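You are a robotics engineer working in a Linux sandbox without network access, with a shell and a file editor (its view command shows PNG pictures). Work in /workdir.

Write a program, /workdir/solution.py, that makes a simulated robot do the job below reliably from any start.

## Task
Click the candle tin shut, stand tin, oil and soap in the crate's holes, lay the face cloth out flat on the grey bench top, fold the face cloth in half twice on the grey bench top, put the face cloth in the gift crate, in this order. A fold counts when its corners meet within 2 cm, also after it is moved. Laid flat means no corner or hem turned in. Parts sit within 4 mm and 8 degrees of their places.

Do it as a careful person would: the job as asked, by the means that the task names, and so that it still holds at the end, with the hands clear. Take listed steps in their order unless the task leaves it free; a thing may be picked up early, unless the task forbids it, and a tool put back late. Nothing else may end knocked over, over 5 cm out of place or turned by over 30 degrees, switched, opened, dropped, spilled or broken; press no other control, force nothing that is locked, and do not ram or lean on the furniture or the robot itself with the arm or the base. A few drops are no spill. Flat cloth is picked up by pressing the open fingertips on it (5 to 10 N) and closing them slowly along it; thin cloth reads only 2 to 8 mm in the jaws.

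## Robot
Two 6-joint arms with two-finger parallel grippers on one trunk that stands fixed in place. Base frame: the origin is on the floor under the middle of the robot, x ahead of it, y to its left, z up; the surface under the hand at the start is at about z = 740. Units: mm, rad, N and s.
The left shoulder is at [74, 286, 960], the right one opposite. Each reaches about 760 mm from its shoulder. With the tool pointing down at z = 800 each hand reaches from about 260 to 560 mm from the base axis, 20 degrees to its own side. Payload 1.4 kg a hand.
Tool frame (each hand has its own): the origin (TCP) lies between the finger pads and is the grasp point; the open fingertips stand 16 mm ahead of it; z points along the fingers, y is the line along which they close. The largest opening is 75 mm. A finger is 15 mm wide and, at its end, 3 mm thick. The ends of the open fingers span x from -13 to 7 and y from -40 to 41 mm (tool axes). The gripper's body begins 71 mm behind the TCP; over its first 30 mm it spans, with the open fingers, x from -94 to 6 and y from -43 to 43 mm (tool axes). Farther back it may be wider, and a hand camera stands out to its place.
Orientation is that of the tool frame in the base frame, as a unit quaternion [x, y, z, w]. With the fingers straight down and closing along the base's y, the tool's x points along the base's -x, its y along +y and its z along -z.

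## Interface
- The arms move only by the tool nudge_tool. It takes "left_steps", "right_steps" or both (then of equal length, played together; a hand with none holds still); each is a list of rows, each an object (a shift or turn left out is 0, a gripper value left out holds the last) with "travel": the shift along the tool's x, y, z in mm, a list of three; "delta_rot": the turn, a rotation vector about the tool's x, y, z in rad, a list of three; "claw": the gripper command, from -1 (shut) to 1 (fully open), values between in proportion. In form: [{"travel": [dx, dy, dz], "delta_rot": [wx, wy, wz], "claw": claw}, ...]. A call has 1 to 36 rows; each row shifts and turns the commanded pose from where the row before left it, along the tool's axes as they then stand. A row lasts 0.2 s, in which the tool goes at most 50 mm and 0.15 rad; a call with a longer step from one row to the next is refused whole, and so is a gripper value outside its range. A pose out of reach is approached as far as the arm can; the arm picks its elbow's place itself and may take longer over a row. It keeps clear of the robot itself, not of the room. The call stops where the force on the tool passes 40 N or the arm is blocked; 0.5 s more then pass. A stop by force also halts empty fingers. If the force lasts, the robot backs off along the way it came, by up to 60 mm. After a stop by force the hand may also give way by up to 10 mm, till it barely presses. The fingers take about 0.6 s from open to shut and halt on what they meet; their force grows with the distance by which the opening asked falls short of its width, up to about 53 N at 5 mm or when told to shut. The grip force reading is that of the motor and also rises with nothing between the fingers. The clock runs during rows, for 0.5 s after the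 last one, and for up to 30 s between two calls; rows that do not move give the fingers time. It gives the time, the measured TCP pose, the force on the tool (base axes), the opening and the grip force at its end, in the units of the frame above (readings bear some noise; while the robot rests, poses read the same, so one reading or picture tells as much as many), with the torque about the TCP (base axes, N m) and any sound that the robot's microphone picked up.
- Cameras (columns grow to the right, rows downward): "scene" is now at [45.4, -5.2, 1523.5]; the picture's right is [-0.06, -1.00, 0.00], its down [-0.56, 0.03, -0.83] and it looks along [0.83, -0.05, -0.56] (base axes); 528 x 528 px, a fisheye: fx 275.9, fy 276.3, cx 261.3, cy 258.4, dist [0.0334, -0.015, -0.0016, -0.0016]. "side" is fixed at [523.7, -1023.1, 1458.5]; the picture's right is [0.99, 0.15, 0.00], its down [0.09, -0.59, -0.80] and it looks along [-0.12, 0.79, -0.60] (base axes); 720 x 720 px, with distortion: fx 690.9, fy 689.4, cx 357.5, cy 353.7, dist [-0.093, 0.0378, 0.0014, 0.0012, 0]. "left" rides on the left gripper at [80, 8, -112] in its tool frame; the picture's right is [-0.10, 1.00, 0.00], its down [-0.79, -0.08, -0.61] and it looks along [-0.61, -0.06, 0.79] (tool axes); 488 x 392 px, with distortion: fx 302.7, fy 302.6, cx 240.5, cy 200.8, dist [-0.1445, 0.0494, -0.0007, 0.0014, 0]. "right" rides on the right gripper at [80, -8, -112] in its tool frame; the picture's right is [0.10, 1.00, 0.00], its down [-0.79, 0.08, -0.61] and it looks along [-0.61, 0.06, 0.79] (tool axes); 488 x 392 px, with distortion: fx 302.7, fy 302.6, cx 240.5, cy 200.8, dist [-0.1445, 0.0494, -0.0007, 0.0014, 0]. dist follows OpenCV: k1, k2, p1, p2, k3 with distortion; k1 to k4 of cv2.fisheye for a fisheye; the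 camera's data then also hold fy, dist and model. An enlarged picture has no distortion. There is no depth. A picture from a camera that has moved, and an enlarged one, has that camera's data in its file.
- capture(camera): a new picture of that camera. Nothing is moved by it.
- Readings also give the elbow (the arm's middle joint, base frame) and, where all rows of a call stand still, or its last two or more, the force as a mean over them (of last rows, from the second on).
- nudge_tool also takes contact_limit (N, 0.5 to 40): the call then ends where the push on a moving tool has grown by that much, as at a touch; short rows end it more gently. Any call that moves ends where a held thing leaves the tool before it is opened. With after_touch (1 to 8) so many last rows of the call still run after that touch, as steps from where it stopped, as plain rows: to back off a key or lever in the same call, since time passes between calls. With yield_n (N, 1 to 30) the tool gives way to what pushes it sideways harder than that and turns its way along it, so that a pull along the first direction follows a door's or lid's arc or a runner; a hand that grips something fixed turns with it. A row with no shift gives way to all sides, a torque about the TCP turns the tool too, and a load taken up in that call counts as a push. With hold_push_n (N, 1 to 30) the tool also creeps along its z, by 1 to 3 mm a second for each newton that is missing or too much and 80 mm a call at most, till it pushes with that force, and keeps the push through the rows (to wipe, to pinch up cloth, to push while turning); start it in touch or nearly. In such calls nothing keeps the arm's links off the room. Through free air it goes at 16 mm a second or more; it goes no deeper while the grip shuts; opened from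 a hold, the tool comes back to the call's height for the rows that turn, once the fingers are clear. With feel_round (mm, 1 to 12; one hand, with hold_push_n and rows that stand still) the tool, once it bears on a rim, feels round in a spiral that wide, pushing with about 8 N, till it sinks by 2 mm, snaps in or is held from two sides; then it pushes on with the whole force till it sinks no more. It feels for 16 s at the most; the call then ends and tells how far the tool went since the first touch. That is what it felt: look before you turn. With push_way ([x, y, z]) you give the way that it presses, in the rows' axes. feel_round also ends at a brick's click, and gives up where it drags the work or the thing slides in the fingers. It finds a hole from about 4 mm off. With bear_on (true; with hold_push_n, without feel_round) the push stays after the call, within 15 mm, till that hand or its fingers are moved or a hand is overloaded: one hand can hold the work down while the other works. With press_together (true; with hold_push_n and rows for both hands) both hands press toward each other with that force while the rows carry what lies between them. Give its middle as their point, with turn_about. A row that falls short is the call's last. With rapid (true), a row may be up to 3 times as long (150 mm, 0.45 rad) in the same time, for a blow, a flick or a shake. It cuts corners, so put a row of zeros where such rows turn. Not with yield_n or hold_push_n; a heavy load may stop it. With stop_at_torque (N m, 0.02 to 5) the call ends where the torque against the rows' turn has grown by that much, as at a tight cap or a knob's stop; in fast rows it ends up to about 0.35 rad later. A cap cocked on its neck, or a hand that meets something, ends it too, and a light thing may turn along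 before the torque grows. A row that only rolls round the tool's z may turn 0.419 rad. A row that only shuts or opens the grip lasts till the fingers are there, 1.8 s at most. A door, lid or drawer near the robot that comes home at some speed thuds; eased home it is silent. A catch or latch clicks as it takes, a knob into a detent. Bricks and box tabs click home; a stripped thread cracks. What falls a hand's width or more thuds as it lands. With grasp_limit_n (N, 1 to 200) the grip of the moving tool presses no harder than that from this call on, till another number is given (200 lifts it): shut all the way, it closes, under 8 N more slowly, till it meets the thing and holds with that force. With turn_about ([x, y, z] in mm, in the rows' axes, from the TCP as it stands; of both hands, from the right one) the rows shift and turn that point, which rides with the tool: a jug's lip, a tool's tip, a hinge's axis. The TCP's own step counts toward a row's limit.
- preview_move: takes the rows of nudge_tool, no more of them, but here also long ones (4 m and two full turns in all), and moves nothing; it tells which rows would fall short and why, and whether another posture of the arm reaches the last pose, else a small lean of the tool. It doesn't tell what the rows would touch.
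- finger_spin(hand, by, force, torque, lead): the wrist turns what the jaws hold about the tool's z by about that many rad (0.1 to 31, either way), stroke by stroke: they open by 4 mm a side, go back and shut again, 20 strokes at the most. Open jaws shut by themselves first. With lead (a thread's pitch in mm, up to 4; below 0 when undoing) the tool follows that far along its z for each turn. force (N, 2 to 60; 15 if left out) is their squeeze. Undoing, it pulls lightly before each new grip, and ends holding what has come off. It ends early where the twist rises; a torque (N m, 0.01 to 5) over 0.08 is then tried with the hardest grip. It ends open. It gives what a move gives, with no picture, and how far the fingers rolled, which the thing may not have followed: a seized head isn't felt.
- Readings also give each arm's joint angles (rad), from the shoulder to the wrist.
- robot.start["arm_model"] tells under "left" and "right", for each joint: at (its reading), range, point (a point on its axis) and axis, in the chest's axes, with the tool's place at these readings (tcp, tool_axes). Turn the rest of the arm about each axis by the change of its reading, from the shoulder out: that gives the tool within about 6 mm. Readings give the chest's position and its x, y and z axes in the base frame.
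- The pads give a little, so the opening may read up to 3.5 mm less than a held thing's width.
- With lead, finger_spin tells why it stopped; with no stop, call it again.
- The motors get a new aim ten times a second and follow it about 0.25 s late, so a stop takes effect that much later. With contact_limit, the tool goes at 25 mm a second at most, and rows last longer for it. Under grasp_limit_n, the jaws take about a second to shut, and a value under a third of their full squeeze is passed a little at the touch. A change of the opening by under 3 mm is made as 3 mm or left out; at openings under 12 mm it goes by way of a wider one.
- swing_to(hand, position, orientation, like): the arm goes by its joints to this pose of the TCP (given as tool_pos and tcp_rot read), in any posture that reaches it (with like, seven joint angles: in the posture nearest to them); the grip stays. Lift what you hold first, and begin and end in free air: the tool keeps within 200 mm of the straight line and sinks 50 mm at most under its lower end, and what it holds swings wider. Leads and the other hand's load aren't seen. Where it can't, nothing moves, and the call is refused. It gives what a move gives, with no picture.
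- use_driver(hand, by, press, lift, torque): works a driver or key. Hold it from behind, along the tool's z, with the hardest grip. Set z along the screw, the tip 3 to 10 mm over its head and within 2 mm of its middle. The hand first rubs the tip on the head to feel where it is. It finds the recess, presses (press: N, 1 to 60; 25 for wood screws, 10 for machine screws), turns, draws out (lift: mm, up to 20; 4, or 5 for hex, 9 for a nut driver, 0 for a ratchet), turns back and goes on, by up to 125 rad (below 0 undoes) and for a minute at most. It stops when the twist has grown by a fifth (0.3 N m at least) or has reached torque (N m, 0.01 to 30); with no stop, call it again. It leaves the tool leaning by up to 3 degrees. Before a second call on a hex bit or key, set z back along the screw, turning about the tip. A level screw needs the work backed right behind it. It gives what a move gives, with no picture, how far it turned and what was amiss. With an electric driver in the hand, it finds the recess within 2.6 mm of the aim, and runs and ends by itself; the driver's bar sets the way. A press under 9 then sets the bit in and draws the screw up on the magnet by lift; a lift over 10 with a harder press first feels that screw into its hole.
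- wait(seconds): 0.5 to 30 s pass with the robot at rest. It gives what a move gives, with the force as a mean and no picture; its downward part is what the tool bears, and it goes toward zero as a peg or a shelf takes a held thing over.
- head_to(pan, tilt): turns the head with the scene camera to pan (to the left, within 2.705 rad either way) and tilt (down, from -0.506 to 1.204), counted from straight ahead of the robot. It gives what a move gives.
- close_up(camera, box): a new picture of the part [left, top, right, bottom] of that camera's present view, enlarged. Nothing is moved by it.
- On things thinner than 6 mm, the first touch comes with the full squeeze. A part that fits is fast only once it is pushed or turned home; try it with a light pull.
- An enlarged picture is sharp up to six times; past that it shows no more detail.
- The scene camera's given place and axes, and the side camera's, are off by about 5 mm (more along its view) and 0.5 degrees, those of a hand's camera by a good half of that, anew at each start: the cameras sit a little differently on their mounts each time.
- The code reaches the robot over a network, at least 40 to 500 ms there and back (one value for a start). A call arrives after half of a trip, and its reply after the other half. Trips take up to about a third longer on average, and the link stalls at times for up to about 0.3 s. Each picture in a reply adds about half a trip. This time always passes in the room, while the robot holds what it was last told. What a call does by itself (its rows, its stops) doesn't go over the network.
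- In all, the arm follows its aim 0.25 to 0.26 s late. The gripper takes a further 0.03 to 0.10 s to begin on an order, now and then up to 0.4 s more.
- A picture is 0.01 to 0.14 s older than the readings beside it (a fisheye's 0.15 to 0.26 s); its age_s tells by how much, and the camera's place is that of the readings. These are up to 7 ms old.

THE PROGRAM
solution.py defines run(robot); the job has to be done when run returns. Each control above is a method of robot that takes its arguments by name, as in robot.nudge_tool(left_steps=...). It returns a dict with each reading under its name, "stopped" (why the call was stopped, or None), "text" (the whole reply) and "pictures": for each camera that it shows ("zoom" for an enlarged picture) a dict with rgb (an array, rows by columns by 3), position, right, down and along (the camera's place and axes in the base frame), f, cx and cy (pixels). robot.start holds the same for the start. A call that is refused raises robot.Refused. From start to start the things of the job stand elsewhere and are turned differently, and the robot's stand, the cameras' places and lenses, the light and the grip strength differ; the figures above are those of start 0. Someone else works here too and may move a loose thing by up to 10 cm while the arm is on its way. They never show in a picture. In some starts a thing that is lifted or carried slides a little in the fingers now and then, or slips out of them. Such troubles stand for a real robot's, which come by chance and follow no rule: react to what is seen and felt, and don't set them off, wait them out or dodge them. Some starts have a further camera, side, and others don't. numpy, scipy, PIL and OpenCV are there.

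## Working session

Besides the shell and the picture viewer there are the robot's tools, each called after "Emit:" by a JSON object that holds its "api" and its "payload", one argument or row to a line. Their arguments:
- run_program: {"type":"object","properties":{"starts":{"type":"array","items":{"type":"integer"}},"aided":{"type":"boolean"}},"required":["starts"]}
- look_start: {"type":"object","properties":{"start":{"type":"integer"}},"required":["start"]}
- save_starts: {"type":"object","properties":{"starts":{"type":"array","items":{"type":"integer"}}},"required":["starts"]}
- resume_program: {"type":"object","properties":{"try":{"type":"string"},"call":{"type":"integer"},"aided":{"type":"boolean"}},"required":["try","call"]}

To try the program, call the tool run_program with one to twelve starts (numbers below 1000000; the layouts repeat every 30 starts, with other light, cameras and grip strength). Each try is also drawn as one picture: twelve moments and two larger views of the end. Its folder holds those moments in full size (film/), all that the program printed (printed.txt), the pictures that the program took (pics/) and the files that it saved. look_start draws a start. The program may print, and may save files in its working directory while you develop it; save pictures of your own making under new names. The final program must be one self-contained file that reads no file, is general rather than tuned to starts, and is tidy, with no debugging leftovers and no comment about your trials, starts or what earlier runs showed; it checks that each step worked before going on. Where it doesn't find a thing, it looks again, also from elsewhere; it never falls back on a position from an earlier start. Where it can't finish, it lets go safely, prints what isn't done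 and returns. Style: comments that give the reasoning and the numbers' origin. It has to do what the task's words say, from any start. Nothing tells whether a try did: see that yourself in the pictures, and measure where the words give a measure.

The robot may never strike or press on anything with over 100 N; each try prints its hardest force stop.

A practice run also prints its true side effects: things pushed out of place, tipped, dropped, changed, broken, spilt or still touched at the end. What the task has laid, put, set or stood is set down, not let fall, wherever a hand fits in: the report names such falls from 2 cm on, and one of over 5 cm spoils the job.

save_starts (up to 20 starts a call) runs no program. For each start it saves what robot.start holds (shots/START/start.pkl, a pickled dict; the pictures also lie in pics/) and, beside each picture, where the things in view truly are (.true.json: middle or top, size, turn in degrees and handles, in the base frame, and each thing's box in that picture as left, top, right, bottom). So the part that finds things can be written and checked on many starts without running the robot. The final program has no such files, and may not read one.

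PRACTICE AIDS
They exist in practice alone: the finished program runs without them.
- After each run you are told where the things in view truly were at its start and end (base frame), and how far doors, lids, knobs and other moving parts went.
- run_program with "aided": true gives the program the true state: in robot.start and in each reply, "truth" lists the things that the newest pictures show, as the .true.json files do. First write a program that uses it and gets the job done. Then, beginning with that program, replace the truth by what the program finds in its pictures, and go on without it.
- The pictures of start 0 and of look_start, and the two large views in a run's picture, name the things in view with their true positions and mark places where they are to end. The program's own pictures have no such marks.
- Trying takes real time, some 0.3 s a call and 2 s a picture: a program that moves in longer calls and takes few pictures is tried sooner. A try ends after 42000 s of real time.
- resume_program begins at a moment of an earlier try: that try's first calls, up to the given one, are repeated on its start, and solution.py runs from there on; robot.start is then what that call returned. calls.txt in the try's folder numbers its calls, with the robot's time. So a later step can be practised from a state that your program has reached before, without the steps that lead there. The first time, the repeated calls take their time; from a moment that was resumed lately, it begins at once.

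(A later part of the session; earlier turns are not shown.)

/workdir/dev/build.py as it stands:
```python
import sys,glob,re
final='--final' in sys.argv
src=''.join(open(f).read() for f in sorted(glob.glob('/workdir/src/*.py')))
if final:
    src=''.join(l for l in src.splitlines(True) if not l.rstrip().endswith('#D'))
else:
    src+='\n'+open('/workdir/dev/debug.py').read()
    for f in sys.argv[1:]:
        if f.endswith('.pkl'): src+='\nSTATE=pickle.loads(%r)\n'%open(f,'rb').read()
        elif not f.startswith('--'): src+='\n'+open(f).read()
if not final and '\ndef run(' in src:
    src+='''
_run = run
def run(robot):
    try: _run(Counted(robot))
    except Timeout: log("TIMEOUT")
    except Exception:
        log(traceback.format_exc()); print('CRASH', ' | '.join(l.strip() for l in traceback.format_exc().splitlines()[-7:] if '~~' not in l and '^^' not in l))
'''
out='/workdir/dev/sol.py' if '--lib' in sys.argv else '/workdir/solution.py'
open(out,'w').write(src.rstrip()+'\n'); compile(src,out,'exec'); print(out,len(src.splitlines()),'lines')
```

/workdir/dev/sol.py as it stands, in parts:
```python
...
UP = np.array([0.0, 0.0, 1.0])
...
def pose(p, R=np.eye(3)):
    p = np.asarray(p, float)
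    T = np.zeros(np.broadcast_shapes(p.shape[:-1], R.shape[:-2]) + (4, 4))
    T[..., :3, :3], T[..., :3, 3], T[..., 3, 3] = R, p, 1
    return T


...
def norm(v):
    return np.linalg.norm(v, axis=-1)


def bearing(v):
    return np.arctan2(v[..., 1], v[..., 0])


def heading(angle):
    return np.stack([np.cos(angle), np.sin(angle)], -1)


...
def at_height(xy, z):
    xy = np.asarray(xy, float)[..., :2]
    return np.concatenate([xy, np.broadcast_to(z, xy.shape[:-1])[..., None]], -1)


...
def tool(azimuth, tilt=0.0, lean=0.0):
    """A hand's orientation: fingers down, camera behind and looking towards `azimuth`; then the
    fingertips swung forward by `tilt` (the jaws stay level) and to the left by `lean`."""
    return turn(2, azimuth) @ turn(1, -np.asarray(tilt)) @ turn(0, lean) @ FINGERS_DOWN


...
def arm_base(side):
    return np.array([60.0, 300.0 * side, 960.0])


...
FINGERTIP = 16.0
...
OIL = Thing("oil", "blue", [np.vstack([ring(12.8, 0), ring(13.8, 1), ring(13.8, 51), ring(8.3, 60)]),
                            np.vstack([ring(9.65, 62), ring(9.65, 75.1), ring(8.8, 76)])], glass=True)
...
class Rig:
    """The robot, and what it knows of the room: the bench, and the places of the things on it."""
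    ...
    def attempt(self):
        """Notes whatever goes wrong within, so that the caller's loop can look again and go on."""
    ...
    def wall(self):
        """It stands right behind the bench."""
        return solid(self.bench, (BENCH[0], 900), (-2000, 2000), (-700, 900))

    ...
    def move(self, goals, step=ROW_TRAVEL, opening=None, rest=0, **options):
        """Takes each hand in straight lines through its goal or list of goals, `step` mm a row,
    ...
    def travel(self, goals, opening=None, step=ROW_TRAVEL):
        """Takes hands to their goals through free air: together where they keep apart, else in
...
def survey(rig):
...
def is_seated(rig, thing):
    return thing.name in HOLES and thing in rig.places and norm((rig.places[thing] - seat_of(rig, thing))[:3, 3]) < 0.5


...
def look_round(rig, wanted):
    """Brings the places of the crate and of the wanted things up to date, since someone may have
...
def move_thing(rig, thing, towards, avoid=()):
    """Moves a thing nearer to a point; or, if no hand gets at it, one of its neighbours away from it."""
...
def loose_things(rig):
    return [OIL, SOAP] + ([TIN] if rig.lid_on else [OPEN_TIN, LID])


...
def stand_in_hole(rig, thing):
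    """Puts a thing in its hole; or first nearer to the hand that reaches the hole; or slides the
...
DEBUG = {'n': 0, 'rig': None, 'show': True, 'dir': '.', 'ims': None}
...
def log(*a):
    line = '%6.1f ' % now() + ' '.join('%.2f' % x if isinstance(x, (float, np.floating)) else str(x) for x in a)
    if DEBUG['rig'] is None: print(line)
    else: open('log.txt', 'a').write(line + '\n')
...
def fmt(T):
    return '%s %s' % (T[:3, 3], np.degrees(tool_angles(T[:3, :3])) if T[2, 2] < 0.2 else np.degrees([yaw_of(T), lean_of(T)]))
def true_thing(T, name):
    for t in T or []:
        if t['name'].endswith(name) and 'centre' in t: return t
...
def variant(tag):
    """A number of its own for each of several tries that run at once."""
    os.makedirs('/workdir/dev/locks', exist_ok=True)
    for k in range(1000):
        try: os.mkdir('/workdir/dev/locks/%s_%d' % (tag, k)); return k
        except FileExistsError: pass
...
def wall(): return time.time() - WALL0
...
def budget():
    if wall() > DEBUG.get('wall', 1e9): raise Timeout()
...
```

```bash
cd /workdir; cat src/30_robot.py; cat dev/debug.py
```

```text
# --------------------------------------------------------------- the robot
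ROW_TRAVEL, ROW_TURN, CALL_ROWS = 44.0, 0.135, 36       # a little under a row's limits
CLEARANCE = 22.0                                        # kept from everything on the way


def slight(x):
    """The pose made of a small shift x[:3] and turn x[3:]."""
    return pose(x[..., :3], rotmat(x[..., 3:]))


def slightness(T):
    return np.concatenate([T[..., :3, 3], rotvec(T[..., :3, :3])], -1)


def between(A, B, n):
    """n poses in a straight line from A (left out) to B."""
    s = np.arange(1, n + 1)[:, None] / n
    return pose(A[:3, 3] + s * (B - A)[:3, 3], A[:3, :3] @ rotmat(s * rotvec(A[:3, :3].T @ B[:3, :3])))


def rows_needed(A, B, step):
    return np.maximum(norm((B - A)[..., :3, 3]) / step,
                      norm(rotvec(np.swapaxes(A[..., :3, :3], -1, -2) @ B[..., :3, :3])) / ROW_TURN)


def claw_for(opening):
    return float(np.clip(2 * opening / WIDE_OPEN - 1, -1, 1))


class Arm:
    """What an arm's motors read and where it truly is. The two differ by `errors`: an offset of
    each joint (6), a shift of the arm's foot (3) and a shift and turn of its camera (6)."""

    def __init__(self, name, side, start):
        self.name, self.side, self.errors = name, side, np.zeros(15)
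        self.note(start)
        self.lens = start["pictures"][name]
        self.given_mount = inv(self.read) @ camera_pose(self.lens)
        self.held, self.grip = None, None       # a thing in the fingers, and its pose in the tool frame
        self.balks, self.limits = 0, []         # calls in a row that fell short, and the joint angles where any did

    def note(self, reply):
        self.read = pose(reply[self.name + "_tool_pos"], Rotation.from_quat(reply[self.name + "_tcp_rot"]).as_matrix())
        self.opening, self.force = reply[self.name + "_grip_width"], np.array(reply[self.name + "_force"])

    def true(self, read, errors):
        return shifted(forward(self.side, inverse(self.side, read) + errors[:6])[-1], errors[6:9])

    def joints(self, T):
        """The readings at which the TCP is truly at T."""
        return inverse(self.side, shifted(T, -self.errors[6:9])) - self.errors[:6]

    def at_joints(self, q):
        return shifted(forward(self.side, q + self.errors[:6])[-1], self.errors[6:9])

    @property
    def T(self):
        return self.true(self.read, self.errors)

    @property
    def mount(self):
        return self.given_mount @ slight(self.errors[9:])

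    @property
    def rest(self):
        """Beside the robot, where the arm hides nothing from the head camera."""
        way = 1.4 * self.side
        return pose(arm_base(self.side) + at_height(200 * heading(way), 40), tool(way, 0.1))

    def slack(self, T):
        """How far (rad) the joints stay at T from their stops, and from postures at which the arm
        has fallen short; below zero it is out of reach."""
        q = self.joints(T)
        stops = np.minimum(q - JOINT_RANGE[:, 0], JOINT_RANGE[:, 1] - q).min(-1)
        return np.min([stops] + [2 * (abs(q - limit).max(-1) - 0.15) for limit in self.limits], 0)

    def leeway(self, T):
        """How far (mm) the hand is at T from where the robot would halt it. It goes by its readings."""
        return gap(moved_spheres(forward(self.side, self.joints(T))[-1], HAND_BULK * (1, self.side, 1, 1)), KEEP_OUT)

    def hand(self, opening=None):
        """Spheres that cover the hand and what it holds, in the tool frame."""
        spheres = hand_spheres(self.side, self.opening if opening is None else opening)
        return np.vstack([spheres, moved_spheres(self.grip, self.held.spheres())]) if self.held else spheres

    def links(self, T):
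        return link_spheres(self.side, shifted(T, -self.errors[6:9])) + np.r_[self.errors[6:9], 0]

    def body(self, T, opening=None):
        return np.concatenate([self.links(T), moved_spheres(T, self.hand(opening))], -2)


class Rig:
    """The robot, and what it knows of the room: the bench, and the places of the things on it."""

    def __init__(self, robot):
        self.robot = robot
        self.arms = [Arm("left", 1, robot.start), Arm("right", -1, robot.start)]
        self.head_error, self.head_picture = np.zeros(6), None
        self.bench, self.places, self.cloth = None, {}, []
        self.real_corners = []                  # where the folded cloth's free corners were last seen
        self.lid_on, self.tin_shut, self.heard = False, False, ""
        self.crate_home = None                  # where the crate stood before it was slid
        self.chance = np.random.default_rng(0)  # varies choices, so that a move that fails isn't just repeated
        self.trouble = None                     # what went wrong in the last attempt at something
        self.moved = False                      # whether an arm has moved since the last pause
        self.time = 0.0
        self.truth, self.start = robot.start.get("truth"), robot.start  #D
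        DEBUG["rig"] = self  #D

    def other(self, arm):
        return self.arms[arm is self.arms[0]]

    def note(self, reply):
        for arm in self.arms:
            arm.note(reply)
        self.heard += str(reply.get("heard", ""))
        self.time = reply["time_s"]
        self.reply, self.truth = reply, reply.get("truth")  #D
        return reply

    @contextmanager
    def attempt(self):
        """Notes whatever goes wrong within, so that the caller's loop can look again and go on."""
        try:
            yield
            self.trouble = None
        except Exception as trouble:
            self.trouble = trouble
            log("trouble", trouble if isinstance(trouble, Trouble) else traceback.format_exc())  #D

    # Pictures

    def picture(self, camera, box=None):
        """A picture is older than its readings, and a stretched arm arrives late: so the arms come to rest first."""
        if self.moved:
            self.note(self.robot.wait(seconds=0.6))
            self.moved = False
        if box is None:
            reply = self.robot.capture(camera=camera)
        else:
            reply = self.robot.close_up(camera=camera, box=[float(b) for b in box])
        self.truth = reply.get("truth")  #D
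        return reply["pictures"][camera if box is None else "zoom"]

    def head_view(self, picture):
        return View(picture, camera_pose(picture) @ slight(self.head_error), self.bench)

    def overview(self):
        self.head_picture = self.picture("scene")
        return self.head_view(self.head_picture)

    def close_view(self, point, half):
        """The head camera's enlarged picture of `half` mm all round a point."""
        return self.head_view(self.picture("scene", self.head_view(self.head_picture).box(point, half)))

    def hand_view(self, arm, box=None):
        picture = self.picture(arm.name, box)
        arm.read = camera_pose(picture) @ inv(arm.given_mount)
        return View(picture, arm.T @ arm.mount, self.bench, [apply(arm.T, h) for h in hand_hulls(arm.opening)])

    def hand_close_view(self, arm, point, half):
        """A hand camera's enlarged picture of `half` mm all round a point."""
        return self.hand_view(arm, View(arm.lens, arm.T @ arm.mount).box(point, half))

    # Room

    def furniture(self):
        x, y = BENCH
        return [solid(self.bench, (-x, x), (-y, y), (-60, 0)), self.wall()]

    def wall(self):
        """It stands right behind the bench."""
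        return solid(self.bench, (BENCH[0], 900), (-2000, 2000), (-700, 900))

    def things(self, but=()):
        return [s for thing, T in self.places.items() if thing not in but for s in thing.solids(T)]

    def room(self, arm, T, opening=None, beside=None, solids=None):
        """The least gap that an arm, with its TCP at T, keeps from the room (or the given solids),
        the robot's body and the other arm (whose TCP is at `beside`)."""
        body, other = arm.body(T, opening), self.other(arm)
        solids = self.furniture() + self.things() + self.cloth if solids is None else solids
        gaps = [gap(body, solids), gap(body[..., 4:, :], OWN_BODY), arm.leeway(T),
                gap_between(body[..., :3, :], body[..., 12:, :]),
                apart(arm, T, other, other.T if beside is None else beside, opening)]
        return np.min(gaps, 0)

    # Motion

    def play(self, tracks, claws=None, **options):
        """Takes each hand through its true poses, one a row. Tells whether the robot stopped early."""
        steps, self.moved = {}, True
        for arm, track in tracks.items():
            aims = np.concatenate([arm.read[None], forward(arm.side, arm.joints(np.asarray(track)))[-1]])
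            moves = inv(aims[:-1]) @ aims[1:]
            steps[arm.name + "_steps"] = rows = [
                {"travel": m[:3, 3].tolist(), "delta_rot": rotvec(m[:3, :3]).tolist()} for m in moves]
            for row, claw in zip(rows, [] if claws is None else claws):
                if claw is not None:
                    row["claw"] = float(claw)
        for first in range(0, len(rows), CALL_ROWS):
            reply = self.note(self.robot.nudge_tool(
                **{key: value[first:first + CALL_ROWS] for key, value in steps.items()}, **options))
            for arm in tracks:
                arm.balks = (arm.balks + 1) * any(key.startswith(arm.name + " hand out of reach") for key in reply)
                arm.limits += [arm.joints(arm.T)] * (arm.balks > 0)
            if reply["stopped"] or any(arm.balks for arm in tracks):
                log("   stop:", (reply["stopped"] or "")[:90], [(a.name, a.balks, fmt(a.T), reply[a.name + "_joint angles"], self.room(a, a.T)) for a in tracks])  #D
                return True
        return False

    def move(self, goals, step=ROW_TRAVEL, opening=None, rest=0, **options):
        """Takes each hand in straight lines through its goal or list of goals, `step` mm a row,
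        and lets it rest for so many rows. Tells whether the robot stopped early."""
        ways = {arm: np.concatenate([arm.T[None], np.reshape(goal, (-1, 4, 4))]) for arm, goal in goals.items()}
        counts = np.ceil(np.max([rows_needed(w[:-1], w[1:], step) for w in ways.values()], 0) + 1e-6).astype(int)
        tracks = {arm: np.concatenate([between(A, B, n) for A, B, n in zip(w, w[1:], counts)] + [w[-1:]] * rest)
                  for arm, w in ways.items()}
        return self.play(tracks, [None if opening is None else claw_for(opening)], **options)

    def still(self, arms, claws, **options):
        """Rows that only work the fingers, or push."""
        rows = [{} if claw is None else {"claw": float(claw)} for claw in claws]
        return self.note(self.robot.nudge_tool(**{arm.name + "_steps": rows for arm in arms}, **options))

    def swing(self, arm, T):
        """Goes to a pose by the joints, into the usual posture, with no regard for the room."""
        self.note(self.robot.swing_to(hand=arm.name, position=T[:3, 3].tolist(),
                                      orientation=Rotation.from_matrix(T[:3, :3]).as_quat().tolist(),
                                      like=np.insert(arm.joints(T), 2, 0.0).tolist()))
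        self.moved = True

    def unjam(self, arm):
        """An arm that keeps falling short may be caught in another posture: it is swung up and out of that."""
        self.move({arm: shifted(arm.T, UP * 60)}, 20)
        way, arm.balks = bearing(arm.T[:3, 3] - arm_base(arm.side)), 0
        self.swing(arm, pose(arm_base(arm.side) + at_height(350 * heading(way), 0), tool(way)))

    def route(self, arm, start, goal, opening, beside):
        """Joint angles that lead to a goal, clear of everything; the shortest of straight, raised,
        drawn-in and random ways, or None. Near its ends a way may be as tight as they are."""
        ends = np.array([start, goal])
        low, high = JOINT_RANGE.T
        q0, q1 = arm.joints(ends)
        rng = np.random.default_rng(0)

        def near(T, up, inward=0.0, aside=0.0):
            way = turn(2, bearing(T[:3, 3] - arm_base(arm.side))) @ (-inward, aside, up)
            return np.clip(arm.joints(shifted(T, way)), low + 0.05, high - 0.05)

        offsets = [(0, 0), (40, 0), (90, 0), (150, 0), (30, 80), (90, 150)]
        ways = [[q0, near(start, *a), near(goal, *b), q1] for a, b in product(offsets, offsets)]
        for k in range(240):
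            a, b = (near(T, rng.uniform(0, 110), *rng.normal((50, 0), 70) * (k > 80)) for T in ends)
            via = a + (b - a) * rng.uniform(0.2, 0.8) + rng.normal(0, 0.3, 6) + (0, -0.3, 0.2 * (k > 80), 0, 0, 0)
            ways.append([q0, a, np.clip(via, low + 0.05, high - 0.05), b, q1])
        tight = np.minimum(self.room(arm, ends, opening, beside), CLEARANCE) - 2
        fallback, shortfall = None, CLEARANCE / 2
        for way in sorted(ways, key=lambda w: norm(np.diff(w, axis=0) * (3, 3, 2, 1, 1, 1)).sum()):
            fine = np.vstack([np.linspace(a, b, int(abs(b - a).max() / 0.02) + 2) for a, b in zip(way, way[1:])])
            T = arm.at_joints(fine[::2])
            wanted = (tight[:, None] + 0.3 * norm(T[:, :3, 3] - ends[:, None, :3, 3])).min(0)
            room = self.room(arm, T, opening, beside)
            short = (np.minimum(wanted, CLEARANCE) - room).max()
            if short <= 0:
                return fine
            if short < shortfall and room.min() >= min(tight.min(), CLEARANCE / 2):
                fallback, shortfall = fine, short
        return fallback

    def timed(self, arm, q, rows=0, step=ROW_TRAVEL):
        """One pose a row along joint angles, over at least so many rows."""
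        T = arm.at_joints(q)
        gone = np.r_[0, np.cumsum(rows_needed(T[:-1], T[1:], step) + 1e-9)]
        at = np.linspace(0, gone[-1], max(rows, int(gone[-1]) + 1) + 1)[1:]
        return arm.at_joints(np.stack([np.interp(at, gone, column) for column in q.T], -1))

    def together(self, goals, opening, step):
        """Tracks on which both hands go to their goals at once, or None."""
        ways = {arm: self.route(arm, arm.T, T, opening, self.other(arm).rest) for arm, T in goals.items()}
        if any(q is None for q in ways.values()):
            return None
        rows = max(len(self.timed(arm, q, 0, step)) for arm, q in ways.items())
        (a, A), (b, B) = tracks = [(arm, self.timed(arm, q, rows, step)) for arm, q in ways.items()]
        gaps = apart(a, np.r_[a.T[None], A], b, np.r_[b.T[None], B], opening)
        return [dict(tracks)] if gaps.min() > min(CLEARANCE, gaps[0] - 3, gaps[-1] - 3) else None

    def in_turn(self, legs, opening, step):
        """Tracks for a list of (arm, goal), one after the other, or None."""
        at, batches = {arm: arm.T for arm in self.arms}, []
        for arm, goal in legs:
            other = self.other(arm)
            if apart(arm, goal, other, at[other], opening) < 3:
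                return None
            q = self.route(arm, at[arm], goal, opening, at[other])
            if q is None:
                return None
            at[arm] = goal
            batches.append({arm: self.timed(arm, q, 0, step)})
        return batches

    def travel(self, goals, opening=None, step=ROW_TRAVEL):
        """Takes hands to their goals through free air: together where they keep apart, else in
        turn, and with a hand that is in the way sent to its rest first."""
        for arm in self.arms:
            if arm.balks > 1:
                self.unjam(arm)
        goals = {arm: T for arm, T in goals.items() if rows_needed(arm.T, T, step) > 0.3 or opening is not None}
        if not goals:
            return
        width = max([arm.opening for arm in goals] + [opening or 0])
        orders = [list(legs) for legs in permutations(goals.items())]
        orders += [[(self.other(legs[0][0]), self.other(legs[0][0]).rest)] + legs for legs in orders]
        batches = self.together(goals, width, step) if len(goals) == 2 else None
        for legs in orders:
            batches = batches or self.in_turn(legs, width, step)
        if not batches:
            raise Trouble("no clear way for the arms")
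        for tracks in batches:
            if self.play(tracks, [claw_for(opening)] if opening is not None and set(tracks) <= set(goals) else None):
                raise Trouble("an arm was stopped on its way")

    def park(self, *arms):
        """Near full stretch the force reading can stop an arm in free air, so this is tried again."""
        goals = {arm: arm.rest for arm in arms or self.arms}
        for _ in range(2):
            with suppress(Trouble):
                return self.travel(goals)
        self.travel(goals)


def apart(a, A, b, B, opening=None):
    """The gap between two arms with their TCPs at A and B. Their links count as 25 mm thicker,
    since the robot itself halts arms that come near each other."""
    def body(arm, T, hand):
        return np.concatenate([arm.links(T) + (0, 0, 0, 12.5), moved_spheres(T, hand)], -2)

    shape = np.broadcast_shapes(A.shape, B.shape)
    A, B = (np.broadcast_to(T, shape).reshape(-1, 4, 4) for T in (A, B))
    rough = np.array([(-15, 0, -35, 95), (-50, 0, -100, 75), (65, 0, -118, 48)])
    gaps = gap_between(body(a, A, rough), body(b, B, rough))
    for i in np.nonzero(gaps < CLEARANCE)[0]:
        gaps[i] = gap_between(body(a, A[i], a.hand(opening)), body(b, B[i], b.hand(opening)))
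    return gaps.reshape(shape[:-2])

# ---- development only
import os, pickle, time, traceback
np.set_printoptions(precision=1, suppress=True, linewidth=190)
DEBUG = {'n': 0, 'rig': None, 'show': True, 'dir': '.', 'ims': None}
def now():
    return DEBUG['rig'].time if DEBUG['rig'] is not None else 0.0
def log(*a):
    line = '%6.1f ' % now() + ' '.join('%.2f' % x if isinstance(x, (float, np.floating)) else str(x) for x in a)
    if DEBUG['rig'] is None: print(line)
    else: open('log.txt', 'a').write(line + '\n')
def save_image(im, name):
    DEBUG['n'] += 1
    if DEBUG['ims'] is not None: DEBUG['ims'].append(im); return
    os.makedirs(DEBUG['dir'] + '/dbg', exist_ok=True)
    cv2.imwrite('%s/dbg/%03d_%s.jpg' % (DEBUG['dir'], DEBUG['n'], name.replace(' ', '_')), im[..., ::-1], [cv2.IMWRITE_JPEG_QUALITY, 90])
def show(view, points, name, note=''):
    if not DEBUG['show']: return
    im = view.rgb.astype(np.uint8).copy()
    for p in np.clip(view.pixels(points), -1e4, 1e4).reshape(-1, 2): cv2.circle(im, (int(p[0] * 8), int(p[1] * 8)), 5, (0, 255, 255), -1, cv2.LINE_AA, 3)
    cv2.putText(im, '%s %s t=%.0f' % (name, '%.2f' % note if isinstance(note, (float, np.floating)) else note, now()), (4, 14), 0, 0.45, (255, 255, 0), 1, cv2.LINE_AA)
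    save_image(im, name)
def fmt(T):
    return '%s %s' % (T[:3, 3], np.degrees(tool_angles(T[:3, :3])) if T[2, 2] < 0.2 else np.degrees([yaw_of(T), lean_of(T)]))
def true_thing(T, name):
    for t in T or []:
        if t['name'].endswith(name) and 'centre' in t: return t
STATE = None
class Counted:
    def __init__(s, r): s._r = r; s.start = r.start; s.Refused = r.Refused; s.n = STATE['n'] if STATE else 0
    def __getattr__(s, k):
        f = getattr(s._r, k)
        def g(**kw):
            s.n += 1; return f(**kw)
        return g
def all_things(): return {t.name: t for t in (CRATE, LID, OPEN_TIN, TIN, OIL, SOAP)}
def checkpoint(rig, tag, **extra):
    """Call right after a call that gives readings."""
    if not hasattr(rig.robot, 'n'): return
    hp = dict(rig.head_picture); hp['rgb'] = np.zeros((1, 1, 3), np.uint8)
    S = dict(n=rig.robot.n, arms=[dict(a.__dict__, held=a.held.name if a.held else None, lens=dict(a.lens, rgb=np.zeros((1, 1, 3), np.uint8))) for a in rig.arms], head_error=rig.head_error, bench=rig.bench,
             places={k.name: v for k, v in rig.places.items()}, cloth=rig.cloth, head_picture=hp, extra=extra, time=rig.time,
             more={k: v for k, v in rig.__dict__.items() if k in ('crate_home','tin_shut','lid_on','heard')})
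    pickle.dump(S, open('state_%s.pkl' % tag, 'wb')); log('CHECKPOINT', tag, 'call', rig.robot.n)
def restore(robot):
    rig = Rig.__new__(Rig); rig.heard=''; rig.real_corners=[]; rig.moved=False; rig.crate_home=None; rig.trouble=None; rig.chance=np.random.default_rng(0); S = STATE; rig.robot = robot; rig.arms = []
    for d in S['arms']:
        a = Arm.__new__(Arm); a.__dict__.update(Arm(d['name'], d['side']).__dict__ if 0 else {}); a.balks = 0; a.limits = []; a.__dict__.update(d); a.lens = d.get('lens'); a.held = all_things().get(d['held']); rig.arms.append(a)
    for a in rig.arms:
        if a.lens: a.lens['rgb'] = np.zeros((392, 488, 3), np.uint8)
    rig.head_error, rig.bench, rig.cloth, rig.head_picture, rig.time = S['head_error'], S['bench'], S['cloth'], S['head_picture'], S['time']
    rig.head_picture['rgb'] = np.zeros((528, 528, 3), np.uint8); rig.__dict__.update(S.get('more', {}))
    rig.places = {all_things()[k]: v for k, v in S['places'].items()}; rig.truth = None; rig.start = robot.start; DEBUG['rig'] = rig
    rig.__dict__.update(S['extra'].get('attrs', {}))
    return rig
SIDE_CAM = {}
def side_shot(rig, point, half, name='side'):
    if 'pic' not in SIDE_CAM: SIDE_CAM['pic'] = rig.picture('side')
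    v = View(SIDE_CAM['pic'], camera_pose(SIDE_CAM['pic']))
    pic = rig.picture('side', v.box(np.asarray(point, float), half)); show(View(pic, camera_pose(pic)), np.zeros((0, 3)), 's_' + name)
def gauge(rig):
    if 'tc' not in DEBUG: DEBUG['tc'] = STATE['extra'].get('tc') if STATE else true_thing(rig.start.get('truth'), 'crate')
    tc = true_thing(rig.truth, 'crate') or DEBUG['tc']
    return rig.places[CRATE] @ inv(standing(tc['centre'], np.radians(tc['yaw']))) if tc else np.eye(4)
def true_corners(rig):
    t = true_thing(rig.truth, 'cloth')
    return apply(gauge(rig), t['own_corners']) if t else np.zeros((0, 3))
def ints(a): return np.round(a).astype(int).tolist()
def save_view(rig, v, name, **kw):
    save_image(v.rgb.astype(np.uint8), name)
    pickle.dump(dict(rgb=v.rgb.astype(np.uint8), focal=v.focal, centre=v.centre, radial=v.radial, tangential=v.tangential, T=v.T, bench=rig.bench, crate=rig.places[CRATE], C=true_corners(rig), arms=[a.T for a in rig.arms], openings=[a.opening for a in rig.arms], **kw), open('dbg/%03d_%s.pkl' % (DEBUG['n'], name), 'wb'))
def watch(rig, carry, name, F, corners=None):
    log_carry(carry); C = true_corners(rig)
    if not len(C): return
    if corners is not None: DEBUG['idx'] = [int(np.argmin(norm(C[:, :2] - q))) for q in corners]
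    ia, ib, ic, id_ = DEBUG['idx']; order = DEBUG['idx'] if name == 'f1' else [ic, ib, ia, id_] if DEBUG['side'] > 0 else [id_, ia, ib, ic]
    DEBUG['frame'] = (F, order, name, sorted(carry.holds, key=lambda a: -a.side), carry); trace(rig, 'before')
def trace(rig, tag):
    if 'frame' not in DEBUG or not len(true_corners(rig)): return
    F, order, name, arms, carry = DEBUG['frame']
    if name == 'st' and tag in ('hung', 'laid', 'after'): F = carry.site
    C = apply(inv(F), true_corners(rig)[order]); P = C[:, :2]
    log('  T', name, tag, [a.opening for a in arms], ints(C), [ints(apply(inv(F), fingertips(a.T))) for a in arms] if tag != 'after' else
        'RES L %s R %s' % (ints(C[0] - C[3]), ints(C[1] - C[2])) if name == 'f1' else 'RES %s SPREAD %.0f' % (ints(P[1:] - P[0]), norm(P[:, None] - P).max()))
    if name + ' ' + tag in DEBUG.get('hand', ()): save_view(rig, rig.hand_view(arms[0]), name + '_hand_' + tag, F=F, order=order)
    if name + ' ' + tag in DEBUG.get('head', ()): save_view(rig, rig.close_view(fingertips(arms[0].T), 150), name + '_head_' + tag, F=F, order=order)
    if tag == 'after': del DEBUG['frame']
def draw_outline(o, size=390, C=(), note=''):
    half = max(norm(o.rim - o.centre).max() + 15, 130); cell = 2 * half / size
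    im, grid = plan_view(o.view, o.view.rgb, o.centre, half, cell, TABLE + 3); im = np.ascontiguousarray(im[::-1, ::-1]).astype(np.uint8)
    P = lambda p: tuple(int(v) for v in (o.centre + half - np.asarray(p)[:2])[::-1] / cell)
    for p in o.rim[::2]: cv2.circle(im, P(p), 0, (0, 255, 255))
    for c in o.corners:
        if c.merit < -1.5: continue
        cv2.line(im, P(c.xy), P(c.xy + 20 * c.first), (0, 255, 0)); cv2.line(im, P(c.xy), P(c.xy + 20 * c.second), (0, 255, 0))
        q = np.clip(P(c.xy - 6 * (c.first + c.second)), (0, 10), size - 30); cv2.putText(im, '%.1f' % c.merit, tuple(map(int, q)), 0, .5, (255, 255, 255), 1, cv2.LINE_AA)
    for p in C: cv2.circle(im, P(p), 3, (0, 0, 255), -1)
    cv2.putText(im, note, (4, size - 6), 0, .55, (255, 255, 0), 1, cv2.LINE_AA)
    return im
def show_cloth(rig, o):
    C = true_corners(rig); t = true_thing(rig.truth, 'cloth') or {}
    log('CLOTH area %.2f' % (o.area / CLOTH ** 2), 'sides', o.sides.round(), 'true', t.get('lies_open'), norm(C - np.roll(C, -1, 0))[:4].round(), t.get('top_z'))
    save_image(draw_outline(o, 390, C, 't=%.0f a=%.2f' % (now(), o.area / CLOTH ** 2)), 'cloth')
    v = o.view; pickle.dump(dict(rgb=v.rgb.astype(np.uint8), f=v.focal[0], cx=v.centre[0] + .5, cy=v.centre[1] + .5, T=v.T, bench=rig.bench, crate=rig.places[CRATE], C=C, truth=t), open('dbg/%03d_cloth.pkl' % DEBUG['n'], 'wb'))
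def variant(tag):
    """A number of its own for each of several tries that run at once."""
    os.makedirs('/workdir/dev/locks', exist_ok=True)
    for k in range(1000):
        try: os.mkdir('/workdir/dev/locks/%s_%d' % (tag, k)); return k
        except FileExistsError: pass
WALL0 = time.time()
def wall(): return time.time() - WALL0
class Timeout(BaseException): pass
def budget():
    if wall() > DEBUG.get('wall', 1e9): raise Timeout()
def log_carry(c):
    log('carry', [(a.name, np.degrees(tool_angles(h.R))[:2].round().tolist()) for a, h in c.holds.items()], fmt(c.start), '->', fmt(c.site), c.cost, 'rows', len(c.frames))

def rewatch(rig, stack, k, gap):
    log('SQUARE', k, gap)
    if 'idx' not in DEBUG or not len(true_corners(rig)): return
    ia, ib, ic, id_ = DEBUG['idx']; crate = rig.places[CRATE]
    F = standing(apply(crate, BAY)[:2] + (abs(stack.axes @ crate[:2, :2]) @ BAY_SIZE / 2) @ stack.axes, bearing(stack.axes[0]))
    DEBUG['frame'] = (F, [ic, ib, ia, id_], 'sq', rig.arms, None); trace(rig, 'before')
```

```bash
cd /workdir; cat src/45_finding.py
```

```text
# ------------------------------------------------- finding the small things
LYING = pose(0 * UP, turn(1, np.pi / 2))
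TURNED = np.array([15, 15, 0, 0, 0, 0.3])       # how a cube of unknown turn may be off
PLACED = np.array([4, 4, 3, 0.015, 0.015, 0.03])        # how a known thing may be off for a hand's camera


def evidence_for(rig, view, thing):
    """+1 where a pixel has the thing's colour, -1 on the bare bench, 0 where it tells nothing."""
    found, per_mm = view.mask(thing.colour), view.focal[0] / (view.eye[2] - TABLE)
    if thing.colour == "copper":        # the crate's wood and the floor are of much the same colour
        crate = grown(view.silhouette(CRATE.bodies(rig.places[CRATE])), 2)
        found = np.where(crate, view.mask("dark copper"), found & view.over_bench(8))
    if thing in (OPEN_TIN, TIN, OIL):   # wax, labels and the bottle's cap
        trim = view.mask("cream") & view.over_bench(0) | view.mask("black") & (thing is OIL)
        found = found | (trim & grown(found, 25 * per_mm))
    others = [body for other, T in rig.places.items() if other is not thing and other.colour == thing.colour
              for body in other.bodies(T)]
    return 1.0 * (found & view.over_bench(60) & ~view.silhouette(others)) - view.mask("grey")


def postures(rig, thing, spot, tipped):
    """The ways in which a thing may rest, on the bench or the crate's floor, with its middle at a spot."""
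    floor = TABLE + CRATE.FLOOR * (distance(spot, swept([rig.places[CRATE]])) < -10)
    if tipped:
        return [standing(spot, yaw, floor + thing.radius) @ LYING @ pose(-thing.middle) for yaw in np.arange(16) * np.pi / 8]
    return [standing(spot, yaw, floor) for yaw in ((0, 0.52, -0.52) if thing.square else (0,))]


def locate(rig, view, thing, guesses, reach, height=0.0, least=0.52):
    """The fit of a thing that rests within `reach` mm of one of the guesses, or None. Close up, its
    size also tells its height, which may seem off by `height` mm."""
    evidence = evidence_for(rig, view, thing)
    T, score = max((slide_onto(view, evidence, thing, T, reach) for T in guesses), key=lambda found: found[1])
    if score < 0.4:
        log("locate", thing.name, fmt(T), "score", score)  #D
        return None
    spread = (0, 15, 15, 0.3, 0, 0) if lean_of(T) > 0.6 else TURNED if thing.square else LEVEL
    spread = np.add(spread, height * np.r_[abs(T[2, :3]), 0, 0, 0])
    fit = fit_edges(view, thing, T, spread, rig.things(but=[thing]), evidence, 8)
    log("locate", thing.name, fmt(fit.T), "score", score, "share", fit.share)  #D
    merit = (fit.share + score) / 2
    return fit._replace(share=merit) if fit.share > 0.27 and merit > least else None


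def sightings(rig, view, thing):
    """The middles of the largest patches of a thing's colour that are no other thing's."""
    found, _ = blobs(cv2.morphologyEx(np.uint8(evidence_for(rig, view, thing) > 0), cv2.MORPH_OPEN, np.ones((2, 2))))
    spots = [(area, view.on_level(centre, TABLE + thing.height / 2)) for area, centre, _ in found[:4]]
    return [spot for area, spot in spots if area > 0.5 * (thing.radius * view.scale(spot)) ** 2]


def identify(rig, view, zoom, wanted):
    """Looks closely, by `zoom`, at each patch of the wanted things' colours and notes what it is.
    A thing counts as tipped over only if that fits clearly better."""
    for thing in wanted:
        for spot in [] if thing in rig.places else sightings(rig, view, thing):
            kinds = [kind for kind in wanted if kind.colour == thing.colour and kind not in rig.places]
            if not kinds or distance(spot, rig.things(but=[CRATE])) < 10:
                continue
            close = zoom(spot, 85)
            fits = []
            for kind, tipped in product(kinds, (False, True)):
                if not tipped or kind in (TIN, OIL) and max([0] + [merit for merit, _, _ in fits]) < 0.75:
                    fit = locate(rig, close, kind, postures(rig, kind, spot, tipped), 35)
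                    fits += [(fit.share - 0.1 * tipped, kind, fit.T)] if fit else []
            if fits:
                _, kind, T = max(fits, key=lambda found: found[0])
                rig.places[kind] = T


def lookouts(rig, points):
    """Yields hands and poses from which the most of the points not yet seen show above the fingers."""
    rng, n, choices = np.random.default_rng(3), 1500, []
    for arm in rig.arms:
        way = rng.uniform(-1.2, 1.2, n)
        tcp = at_height(arm_base(arm.side)[:2] + rng.uniform(180, 520, (n, 1)) * heading(way), TABLE + rng.uniform(150, 280, n))
        T = pose(tcp, tool(way + rng.uniform(-1.9, 1.9, n), rng.uniform(-0.3, 0.3, n)))
        T = T[arm.slack(T) > 0.15]
        T = T[rig.room(arm, T, WIDE_OPEN, rig.other(arm).rest) > 35]
        local = apply(inv(T @ arm.mount), points)
        across, down = local[..., 0] / local[..., 2], local[..., 1] / local[..., 2]
        choices += zip([arm] * len(T), T, (abs(across) < 0.65) & (down > -0.52) & (down < 0) & (local[..., 2] > 0))
    unseen = np.ones(len(points), bool)
    for _ in range(6):
        arm, T, seen = max(choices, key=lambda choice: (choice[2] & unseen).sum())
        if (seen & unseen).any():
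            unseen &= ~seen
            yield arm, T


def still_there(rig, view, thing):
    """Whether a thing is where it was; one that the view doesn't show is taken to be."""
    T = rig.places[thing]
    corners = np.vstack(thing.bodies(T))
    if view.hidden(corners[::5], OWN_BODY + rig.things(but=[thing, CRATE])).mean() > 0.3:
        return True
    found, score = slide_onto(view, evidence_for(rig, view, thing), thing, T, 12)
    return score > 0.3 and norm((found - T)[:3, 3]) < 10


def track_crate(rig):
    """Notes where the crate now stands; what stands in its holes goes with it."""
    old = rig.places[CRATE]
    seated = [thing for thing in (TIN, OIL, SOAP) if is_seated(rig, thing)]
    kept = {thing: inv(old) @ rig.places.pop(thing) for thing in seated}
    try:
        view = rig.close_view(old[:3, 3], 230)
        evidence, contents = wood_evidence(view, 40), [s for thing, T in kept.items() for s in thing.solids(old @ T)]
        fit = fit_edges(view, CRATE, old, LEVEL, rig.things(but=[CRATE]) + contents + rig.cloth, evidence, 8)
        if fit.share < 0.6:
            fit = find_crate(rig, near=old)[0]
        rig.places[CRATE] = standing(fit.T[:2, 3], yaw_of(fit.T))
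        log("crate", fmt(fit.T), fit.share, "moved", (fit.T - old)[:2, 3])  #D
    finally:
        rig.places.update({thing: rig.places[CRATE] @ T for thing, T in kept.items()})


def seat_of(rig, thing):
    return rig.places[CRATE] @ pose(at_height(HOLES[thing.name], CRATE.FLOOR))


def is_seated(rig, thing):
    return thing.name in HOLES and thing in rig.places and norm((rig.places[thing] - seat_of(rig, thing))[:3, 3]) < 0.5


def shows_in_hole(rig, thing):
    """Whether the head sees a thing standing in its hole. Blue and green tell that by themselves.
    Copper is much like the wood, so there its share of matching edges and half that of its colour
    are added: they come to over 0.7 for a filled hole, and to under 0.57 for an empty one."""
    seat = seat_of(rig, thing)
    view = rig.close_view(seat[:3, 3], 200)
    found, colour = slide_onto(view, evidence_for(rig, view, thing), thing, seat, 9)
    fit = fit_edges(view, thing, seat, PLACED / 2, rig.things(but=[thing]), None, 3)
    log("in hole", thing.name, fit.share, colour, (found - seat)[:3, 3])  #D
    if thing is not TIN and colour > 0.33:
        return norm((found - seat)[:3, 3]) < 7
    return fit.share + colour / 2 > 0.6 and norm((fit.T - seat)[:3, 3]) < 6


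def look_round(rig, wanted):
    """Brings the places of the crate and of the wanted things up to date, since someone may have
    moved them. What the head cannot see, the hands look for. Gives the things that are not found."""
    rig.park()
    track_crate(rig)
    view = rig.overview()
    rig.cloth = Outline(view).solids()
    for thing in wanted:
        if thing in rig.places and not is_seated(rig, thing) and not still_there(rig, view, thing):
            del rig.places[thing]
    identify(rig, view, rig.close_view, wanted)
    rig.places.update({thing: seat_of(rig, thing) for thing in wanted
                       if thing.name in HOLES and thing not in rig.places and shows_in_hole(rig, thing)})
    if set(wanted) - set(rig.places):
        grid = np.stack(np.meshgrid(*[np.arange(30 - half, half - 20, 40) for half in BENCH]), -1).reshape(-1, 2)
        points = apply(rig.bench, at_height(grid, 5))
        points = points[np.min([norm(points - arm_base(side)) for side in (1, -1)], 0) < 780]
        sight = points + np.linspace(0.03, 0.3, 20)[:, None, None] * (view.eye - points)
        behind = distance(sight, OWN_BODY + rig.things() + rig.cloth).min(0) < 30
        for arm, T in lookouts(rig, points[behind]):
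            rig.travel({arm: T, rig.other(arm): rig.other(arm).rest}, WIDE_OPEN)
            identify(rig, rig.hand_view(arm), lambda spot, half: rig.hand_close_view(arm, spot, half), wanted)
            if not set(wanted) - set(rig.places):
                break
    return [thing for thing in wanted if thing not in rig.places]
```

```bash
cd /workdir; cat > dev/a3.py <<'EOF'
def run(robot):
    DEBUG['wall']=2400
    rig=Rig(robot); survey(rig); look_round(rig, loose_things(rig)); k=variant('topple')
    with rig.attempt(): move_thing(rig, OIL, at_height([400, 150*np.sign(rig.places[OIL][1,3])], 0))
    look_round(rig, loose_things(rig)); p=rig.places[OIL][:3,3]; way=k*1.05+.2; d=at_height(heading(way),0)
    arm=min(rig.arms,key=lambda a:norm(p-arm_base(a.side))); R=tool(bearing(p-arm_base(arm.side)),0.1)
    tip=lambda s,up=0: pose(p+s*d+(OIL.height-16+up)*UP-FINGERTIP*R[:,2],R)
    rig.travel({arm:tip(-35,50)},0.); rig.move({arm:[tip(-35),tip(45),tip(45,60)]},12); del rig.places[OIL]
    log('TOPPLED',k,wall())
    for _ in range(7):
        with rig.attempt():
            missing=look_round(rig,loose_things(rig)); t=true_thing(rig.truth,'bottle')
            log('STATE',[m.name for m in missing],fmt(rig.places[OIL]) if OIL in rig.places else None,{a:b for a,b in (t or {}).items() if a in('centre','size','yaw','tilt','axis')})
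            if is_seated(rig,OIL): print('SEATED',wall()); return
            stand_in_hole(rig,OIL)
        budget()
    print('FAILED')
EOF
python3 dev/build.py dev/a3.py; rm -rf dev/locks/topple*
```

```text
/workdir/solution.py 3085 lines
```

Emit:
{"api": "run_program", "payload": {
  "starts": [3,4,5,6,10,28],
  "aided": true
}}

```text
start 3: the program ran to its end; ended at 268 s after 169 calls; force stops 0; side effects: none; picture: runs/043_start3/film.png
truly, at the start (base frame, mm): gift crate middle [523.0, -332.0, 760.0], turned 133.0 degrees; copper candle tin middle [259.0, -358.0, 765.0], turned -14.0 degrees; bath oil bottle middle [231.0, -285.0, 778.0], turned 8.0 degrees; soap cube middle [276.0, -484.0, 757.0], turned -59.0 degrees; copper tin lid middle [298.0, -268.0, 746.0], turned -83.0 degrees; face cloth middle [462.0, 2.0, 765.0], its own corners [[470.0, 77.0, 743.0], [416.0, -7.0, 743.0], [492.0, -147.0, 743.0], [484.0, 78.0, 743.0]], 28% lying open; gift crate top [549.0, -360.0, 745.0], turned 133.0 degrees
truly, at the end (base frame, mm): gift crate middle [524.0, -332.0, 760.0], turned 133.0 degrees; copper candle tin middle [259.0, -358.0, 765.0], turned -14.0 degrees; bath oil bottle middle [461.0, -256.0, 783.0], turned 38.0 degrees; soap cube middle [276.0, -484.0, 757.0], turned -59.0 degrees; copper tin lid middle [298.0, -268.0, 746.0], turned -83.0 degrees; face cloth middle [462.0, 2.0, 765.0], its own corners [[470.0, 77.0, 743.0], [416.0, -7.0, 743.0], [492.0, -147.0, 743.0], [484.0, 78.0, 743.0]], 28% lying open; gift crate top [550.0, -360.0, 745.0], turned 133.0 degrees
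SEATED 769.5648555755615

start 4: the program ran to its end; ended at 308 s after 191 calls; force stops 0; side effects: none; picture: runs/043_start4/film.png
truly, at the start (base frame, mm): gift crate middle [538.0, -335.0, 760.0], turned -97.0 degrees; copper candle tin middle [308.0, -586.0, 765.0], turned -40.0 degrees; bath oil bottle middle [424.0, -564.0, 778.0], turned -118.0 degrees; soap cube middle [344.0, -510.0, 757.0], turned -4.0 degrees; copper tin lid middle [323.0, -432.0, 746.0], turned -112.0 degrees; face cloth middle [376.0, -90.0, 765.0], its own corners [[400.0, -16.0, 743.0], [336.0, -95.0, 743.0], [390.0, -234.0, 743.0], [442.0, -8.0, 743.0]], 28% lying open; grey bench top top [523.0, -150.0, 740.0], turned -90.0 degrees; gift crate top [542.0, -298.0, 745.0], turned -97.0 degrees
truly, at the end (base frame, mm): gift crate middle [537.0, -335.0, 760.0], turned -97.0 degrees; copper candle tin middle [308.0, -586.0, 765.0], turned -40.0 degrees; bath oil bottle middle [518.0, -431.0, 783.0], turned -94.0 degrees; soap cube middle [344.0, -510.0, 757.0], turned -4.0 degrees; copper tin lid middle [323.0, -432.0, 746.0], turned -112.0 degrees; face cloth middle [376.0, -90.0, 765.0], its own corners [[400.0, -16.0, 743.0], [336.0, -95.0, 743.0], [390.0, -234.0, 743.0], [442.0, -8.0, 743.0]], 28% lying open; grey bench top top [523.0, -150.0, 740.0], turned -90.0 degrees; gift crate top [541.0, -297.0, 745.0], turned -97.0 degrees
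FAILED

start 5: the program ran to its end; ended at 458 s after 229 calls; force stops 0; side effects: none; picture: runs/043_start5/film.png
truly, at the start (base frame, mm): gift crate middle [512.0, -389.0, 760.0], turned 166.0 degrees; copper candle tin middle [266.0, -237.0, 765.0], turned -133.0 degrees; bath oil bottle middle [288.0, -379.0, 778.0], turned 140.0 degrees; soap cube middle [295.0, -464.0, 757.0], turned 15.0 degrees; copper tin lid middle [222.0, -451.0, 746.0], turned 88.0 degrees; face cloth middle [299.0, -28.0, 764.0], its own corners [[359.0, 14.0, 743.0], [258.0, 0.0, 743.0], [212.0, -147.0, 743.0], [393.0, 6.0, 743.0]], 29% lying open; grey bench top top [423.0, -100.0, 740.0], turned -90.0 degrees; gift crate top [549.0, -398.0, 745.0], turned 166.0 degrees
truly, at the end (base frame, mm): gift crate middle [513.0, -389.0, 760.0], turned 166.0 degrees; copper candle tin middle [266.0, -237.0, 765.0], turned -133.0 degrees; bath oil bottle middle [419.0, -359.0, 783.0], turned 162.0 degrees; soap cube middle [295.0, -464.0, 757.0], turned 15.0 degrees; copper tin lid middle [222.0, -451.0, 746.0], turned 88.0 degrees; face cloth middle [299.0, -28.0, 764.0], its own corners [[359.0, 14.0, 743.0], [258.0, 0.0, 743.0], [212.0, -147.0, 743.0], [393.0, 6.0, 743.0]], 29% lying open; grey bench top top [423.0, -100.0, 740.0], turned -90.0 degrees; gift crate top [550.0, -398.0, 745.0], turned 166.0 degrees
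SEATED 1235.6593654155731

start 6: the program ran to its end; ended at 356 s after 294 calls; force stops 0; side effects: none; picture: runs/043_start6/film.png
truly, at the start (base frame, mm): gift crate middle [502.0, -373.0, 760.0], turned -63.0 degrees; copper candle tin middle [253.0, -474.0, 765.0], turned 63.0 degrees; bath oil bottle middle [209.0, -224.0, 778.0], turned 25.0 degrees; soap cube middle [309.0, -264.0, 757.0], turned -178.0 degrees; copper tin lid middle [225.0, -573.0, 746.0], turned 57.0 degrees; face cloth middle [411.0, -59.0, 763.0], its own corners [[415.0, 13.0, 744.0], [354.0, -78.0, 743.0], [445.0, -213.0, 743.0], [439.0, 26.0, 743.0]], 31% lying open; grey bench top top [423.0, -100.0, 740.0], turned -90.0 degrees; gift crate top [484.0, -339.0, 745.0], turned -63.0 degrees
truly, at the end (base frame, mm): gift crate middle [502.0, -373.0, 760.0], turned -63.0 degrees; copper candle tin middle [253.0, -474.0, 765.0], turned 63.0 degrees; bath oil bottle middle [274.0, -121.0, 754.0], turned 32.0 degrees; soap cube middle [309.0, -264.0, 757.0], turned -178.0 degrees; copper tin lid middle [225.0, -573.0, 746.0], turned 57.0 degrees; face cloth middle [411.0, -59.0, 763.0], its own corners [[415.0, 13.0, 744.0], [354.0, -78.0, 743.0], [445.0, -213.0, 743.0], [439.0, 26.0, 743.0]], 31% lying open; grey bench top top [423.0, -100.0, 740.0], turned -90.0 degrees; gift crate top [484.0, -339.0, 745.0], turned -63.0 degrees
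FAILED

start 10: the program ran to its end; ended at 302 s after 219 calls; force stops 0; side effects: none; picture: runs/043_start10/film.png
truly, at the start (base frame, mm): gift crate middle [518.0, -389.0, 760.0], turned 179.0 degrees; copper candle tin middle [330.0, -218.0, 765.0], turned -5.0 degrees; bath oil bottle middle [315.0, -565.0, 778.0], turned 113.0 degrees; soap cube middle [339.0, -643.0, 757.0], turned -14.0 degrees; copper tin lid middle [299.0, -423.0, 746.0], turned -106.0 degrees; face cloth middle [427.0, -59.0, 764.0], its own corners [[431.0, 8.0, 743.0], [377.0, -70.0, 744.0], [451.0, -212.0, 743.0], [446.0, 16.0, 743.0]], 30% lying open; grey bench top top [473.0, -150.0, 740.0], turned -90.0 degrees; gift crate top [556.0, -390.0, 745.0], turned 179.0 degrees
truly, at the end (base frame, mm): gift crate middle [518.0, -389.0, 760.0], turned 179.0 degrees; copper candle tin middle [330.0, -218.0, 765.0], turned -5.0 degrees; bath oil bottle middle [320.0, -325.0, 754.0], turned 170.0 degrees; soap cube middle [339.0, -643.0, 757.0], turned -14.0 degrees; copper tin lid middle [299.0, -423.0, 746.0], turned -106.0 degrees; face cloth middle [427.0, -59.0, 764.0], its own corners [[431.0, 8.0, 743.0], [377.0, -70.0, 744.0], [451.0, -212.0, 743.0], [446.0, 16.0, 743.0]], 30% lying open; grey bench top top [473.0, -150.0, 740.0], turned -90.0 degrees; gift crate top [556.0, -390.0, 745.0], turned 179.0 degrees
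FAILED

start 28: the program ran to its end; ended at 214 s after 138 calls; force stops 0; side effects: none; picture: runs/043_start28/film.png
truly, at the start (base frame, mm): gift crate middle [485.0, -300.0, 760.0], turned -75.0 degrees; copper candle tin middle [229.0, -229.0, 765.0], turned -115.0 degrees; bath oil bottle middle [235.0, -372.0, 778.0], turned -106.0 degrees; soap cube middle [227.0, -433.0, 757.0], turned 127.0 degrees; copper tin lid middle [231.0, 5.0, 746.0], turned 44.0 degrees; face cloth middle [333.0, 30.0, 765.0], its own corners [[395.0, 84.0, 743.0], [292.0, 53.0, 743.0], [269.0, -96.0, 743.0], [437.0, 59.0, 745.0]], 30% lying open; grey bench top top [423.0, 0.0, 740.0], turned -90.0 degrees; gift crate top [475.0, -264.0, 745.0], turned -75.0 degrees
truly, at the end (base frame, mm): gift crate middle [485.0, -300.0, 760.0], turned -75.0 degrees; copper candle tin middle [229.0, -229.0, 765.0], turned -115.0 degrees; bath oil bottle middle [505.0, -86.0, 754.0], turned 78.0 degrees; soap cube middle [227.0, -433.0, 757.0], turned 127.0 degrees; copper tin lid middle [231.0, 5.0, 746.0], turned 44.0 degrees; face cloth middle [333.0, 30.0, 765.0], its own corners [[395.0, 84.0, 743.0], [292.0, 53.0, 743.0], [269.0, -96.0, 743.0], [437.0, 59.0, 745.0]], 30% lying open; grey bench top top [423.0, 0.0, 740.0], turned -90.0 degrees; gift crate top [475.0, -264.0, 745.0], turned -75.0 degrees
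FAILED
```

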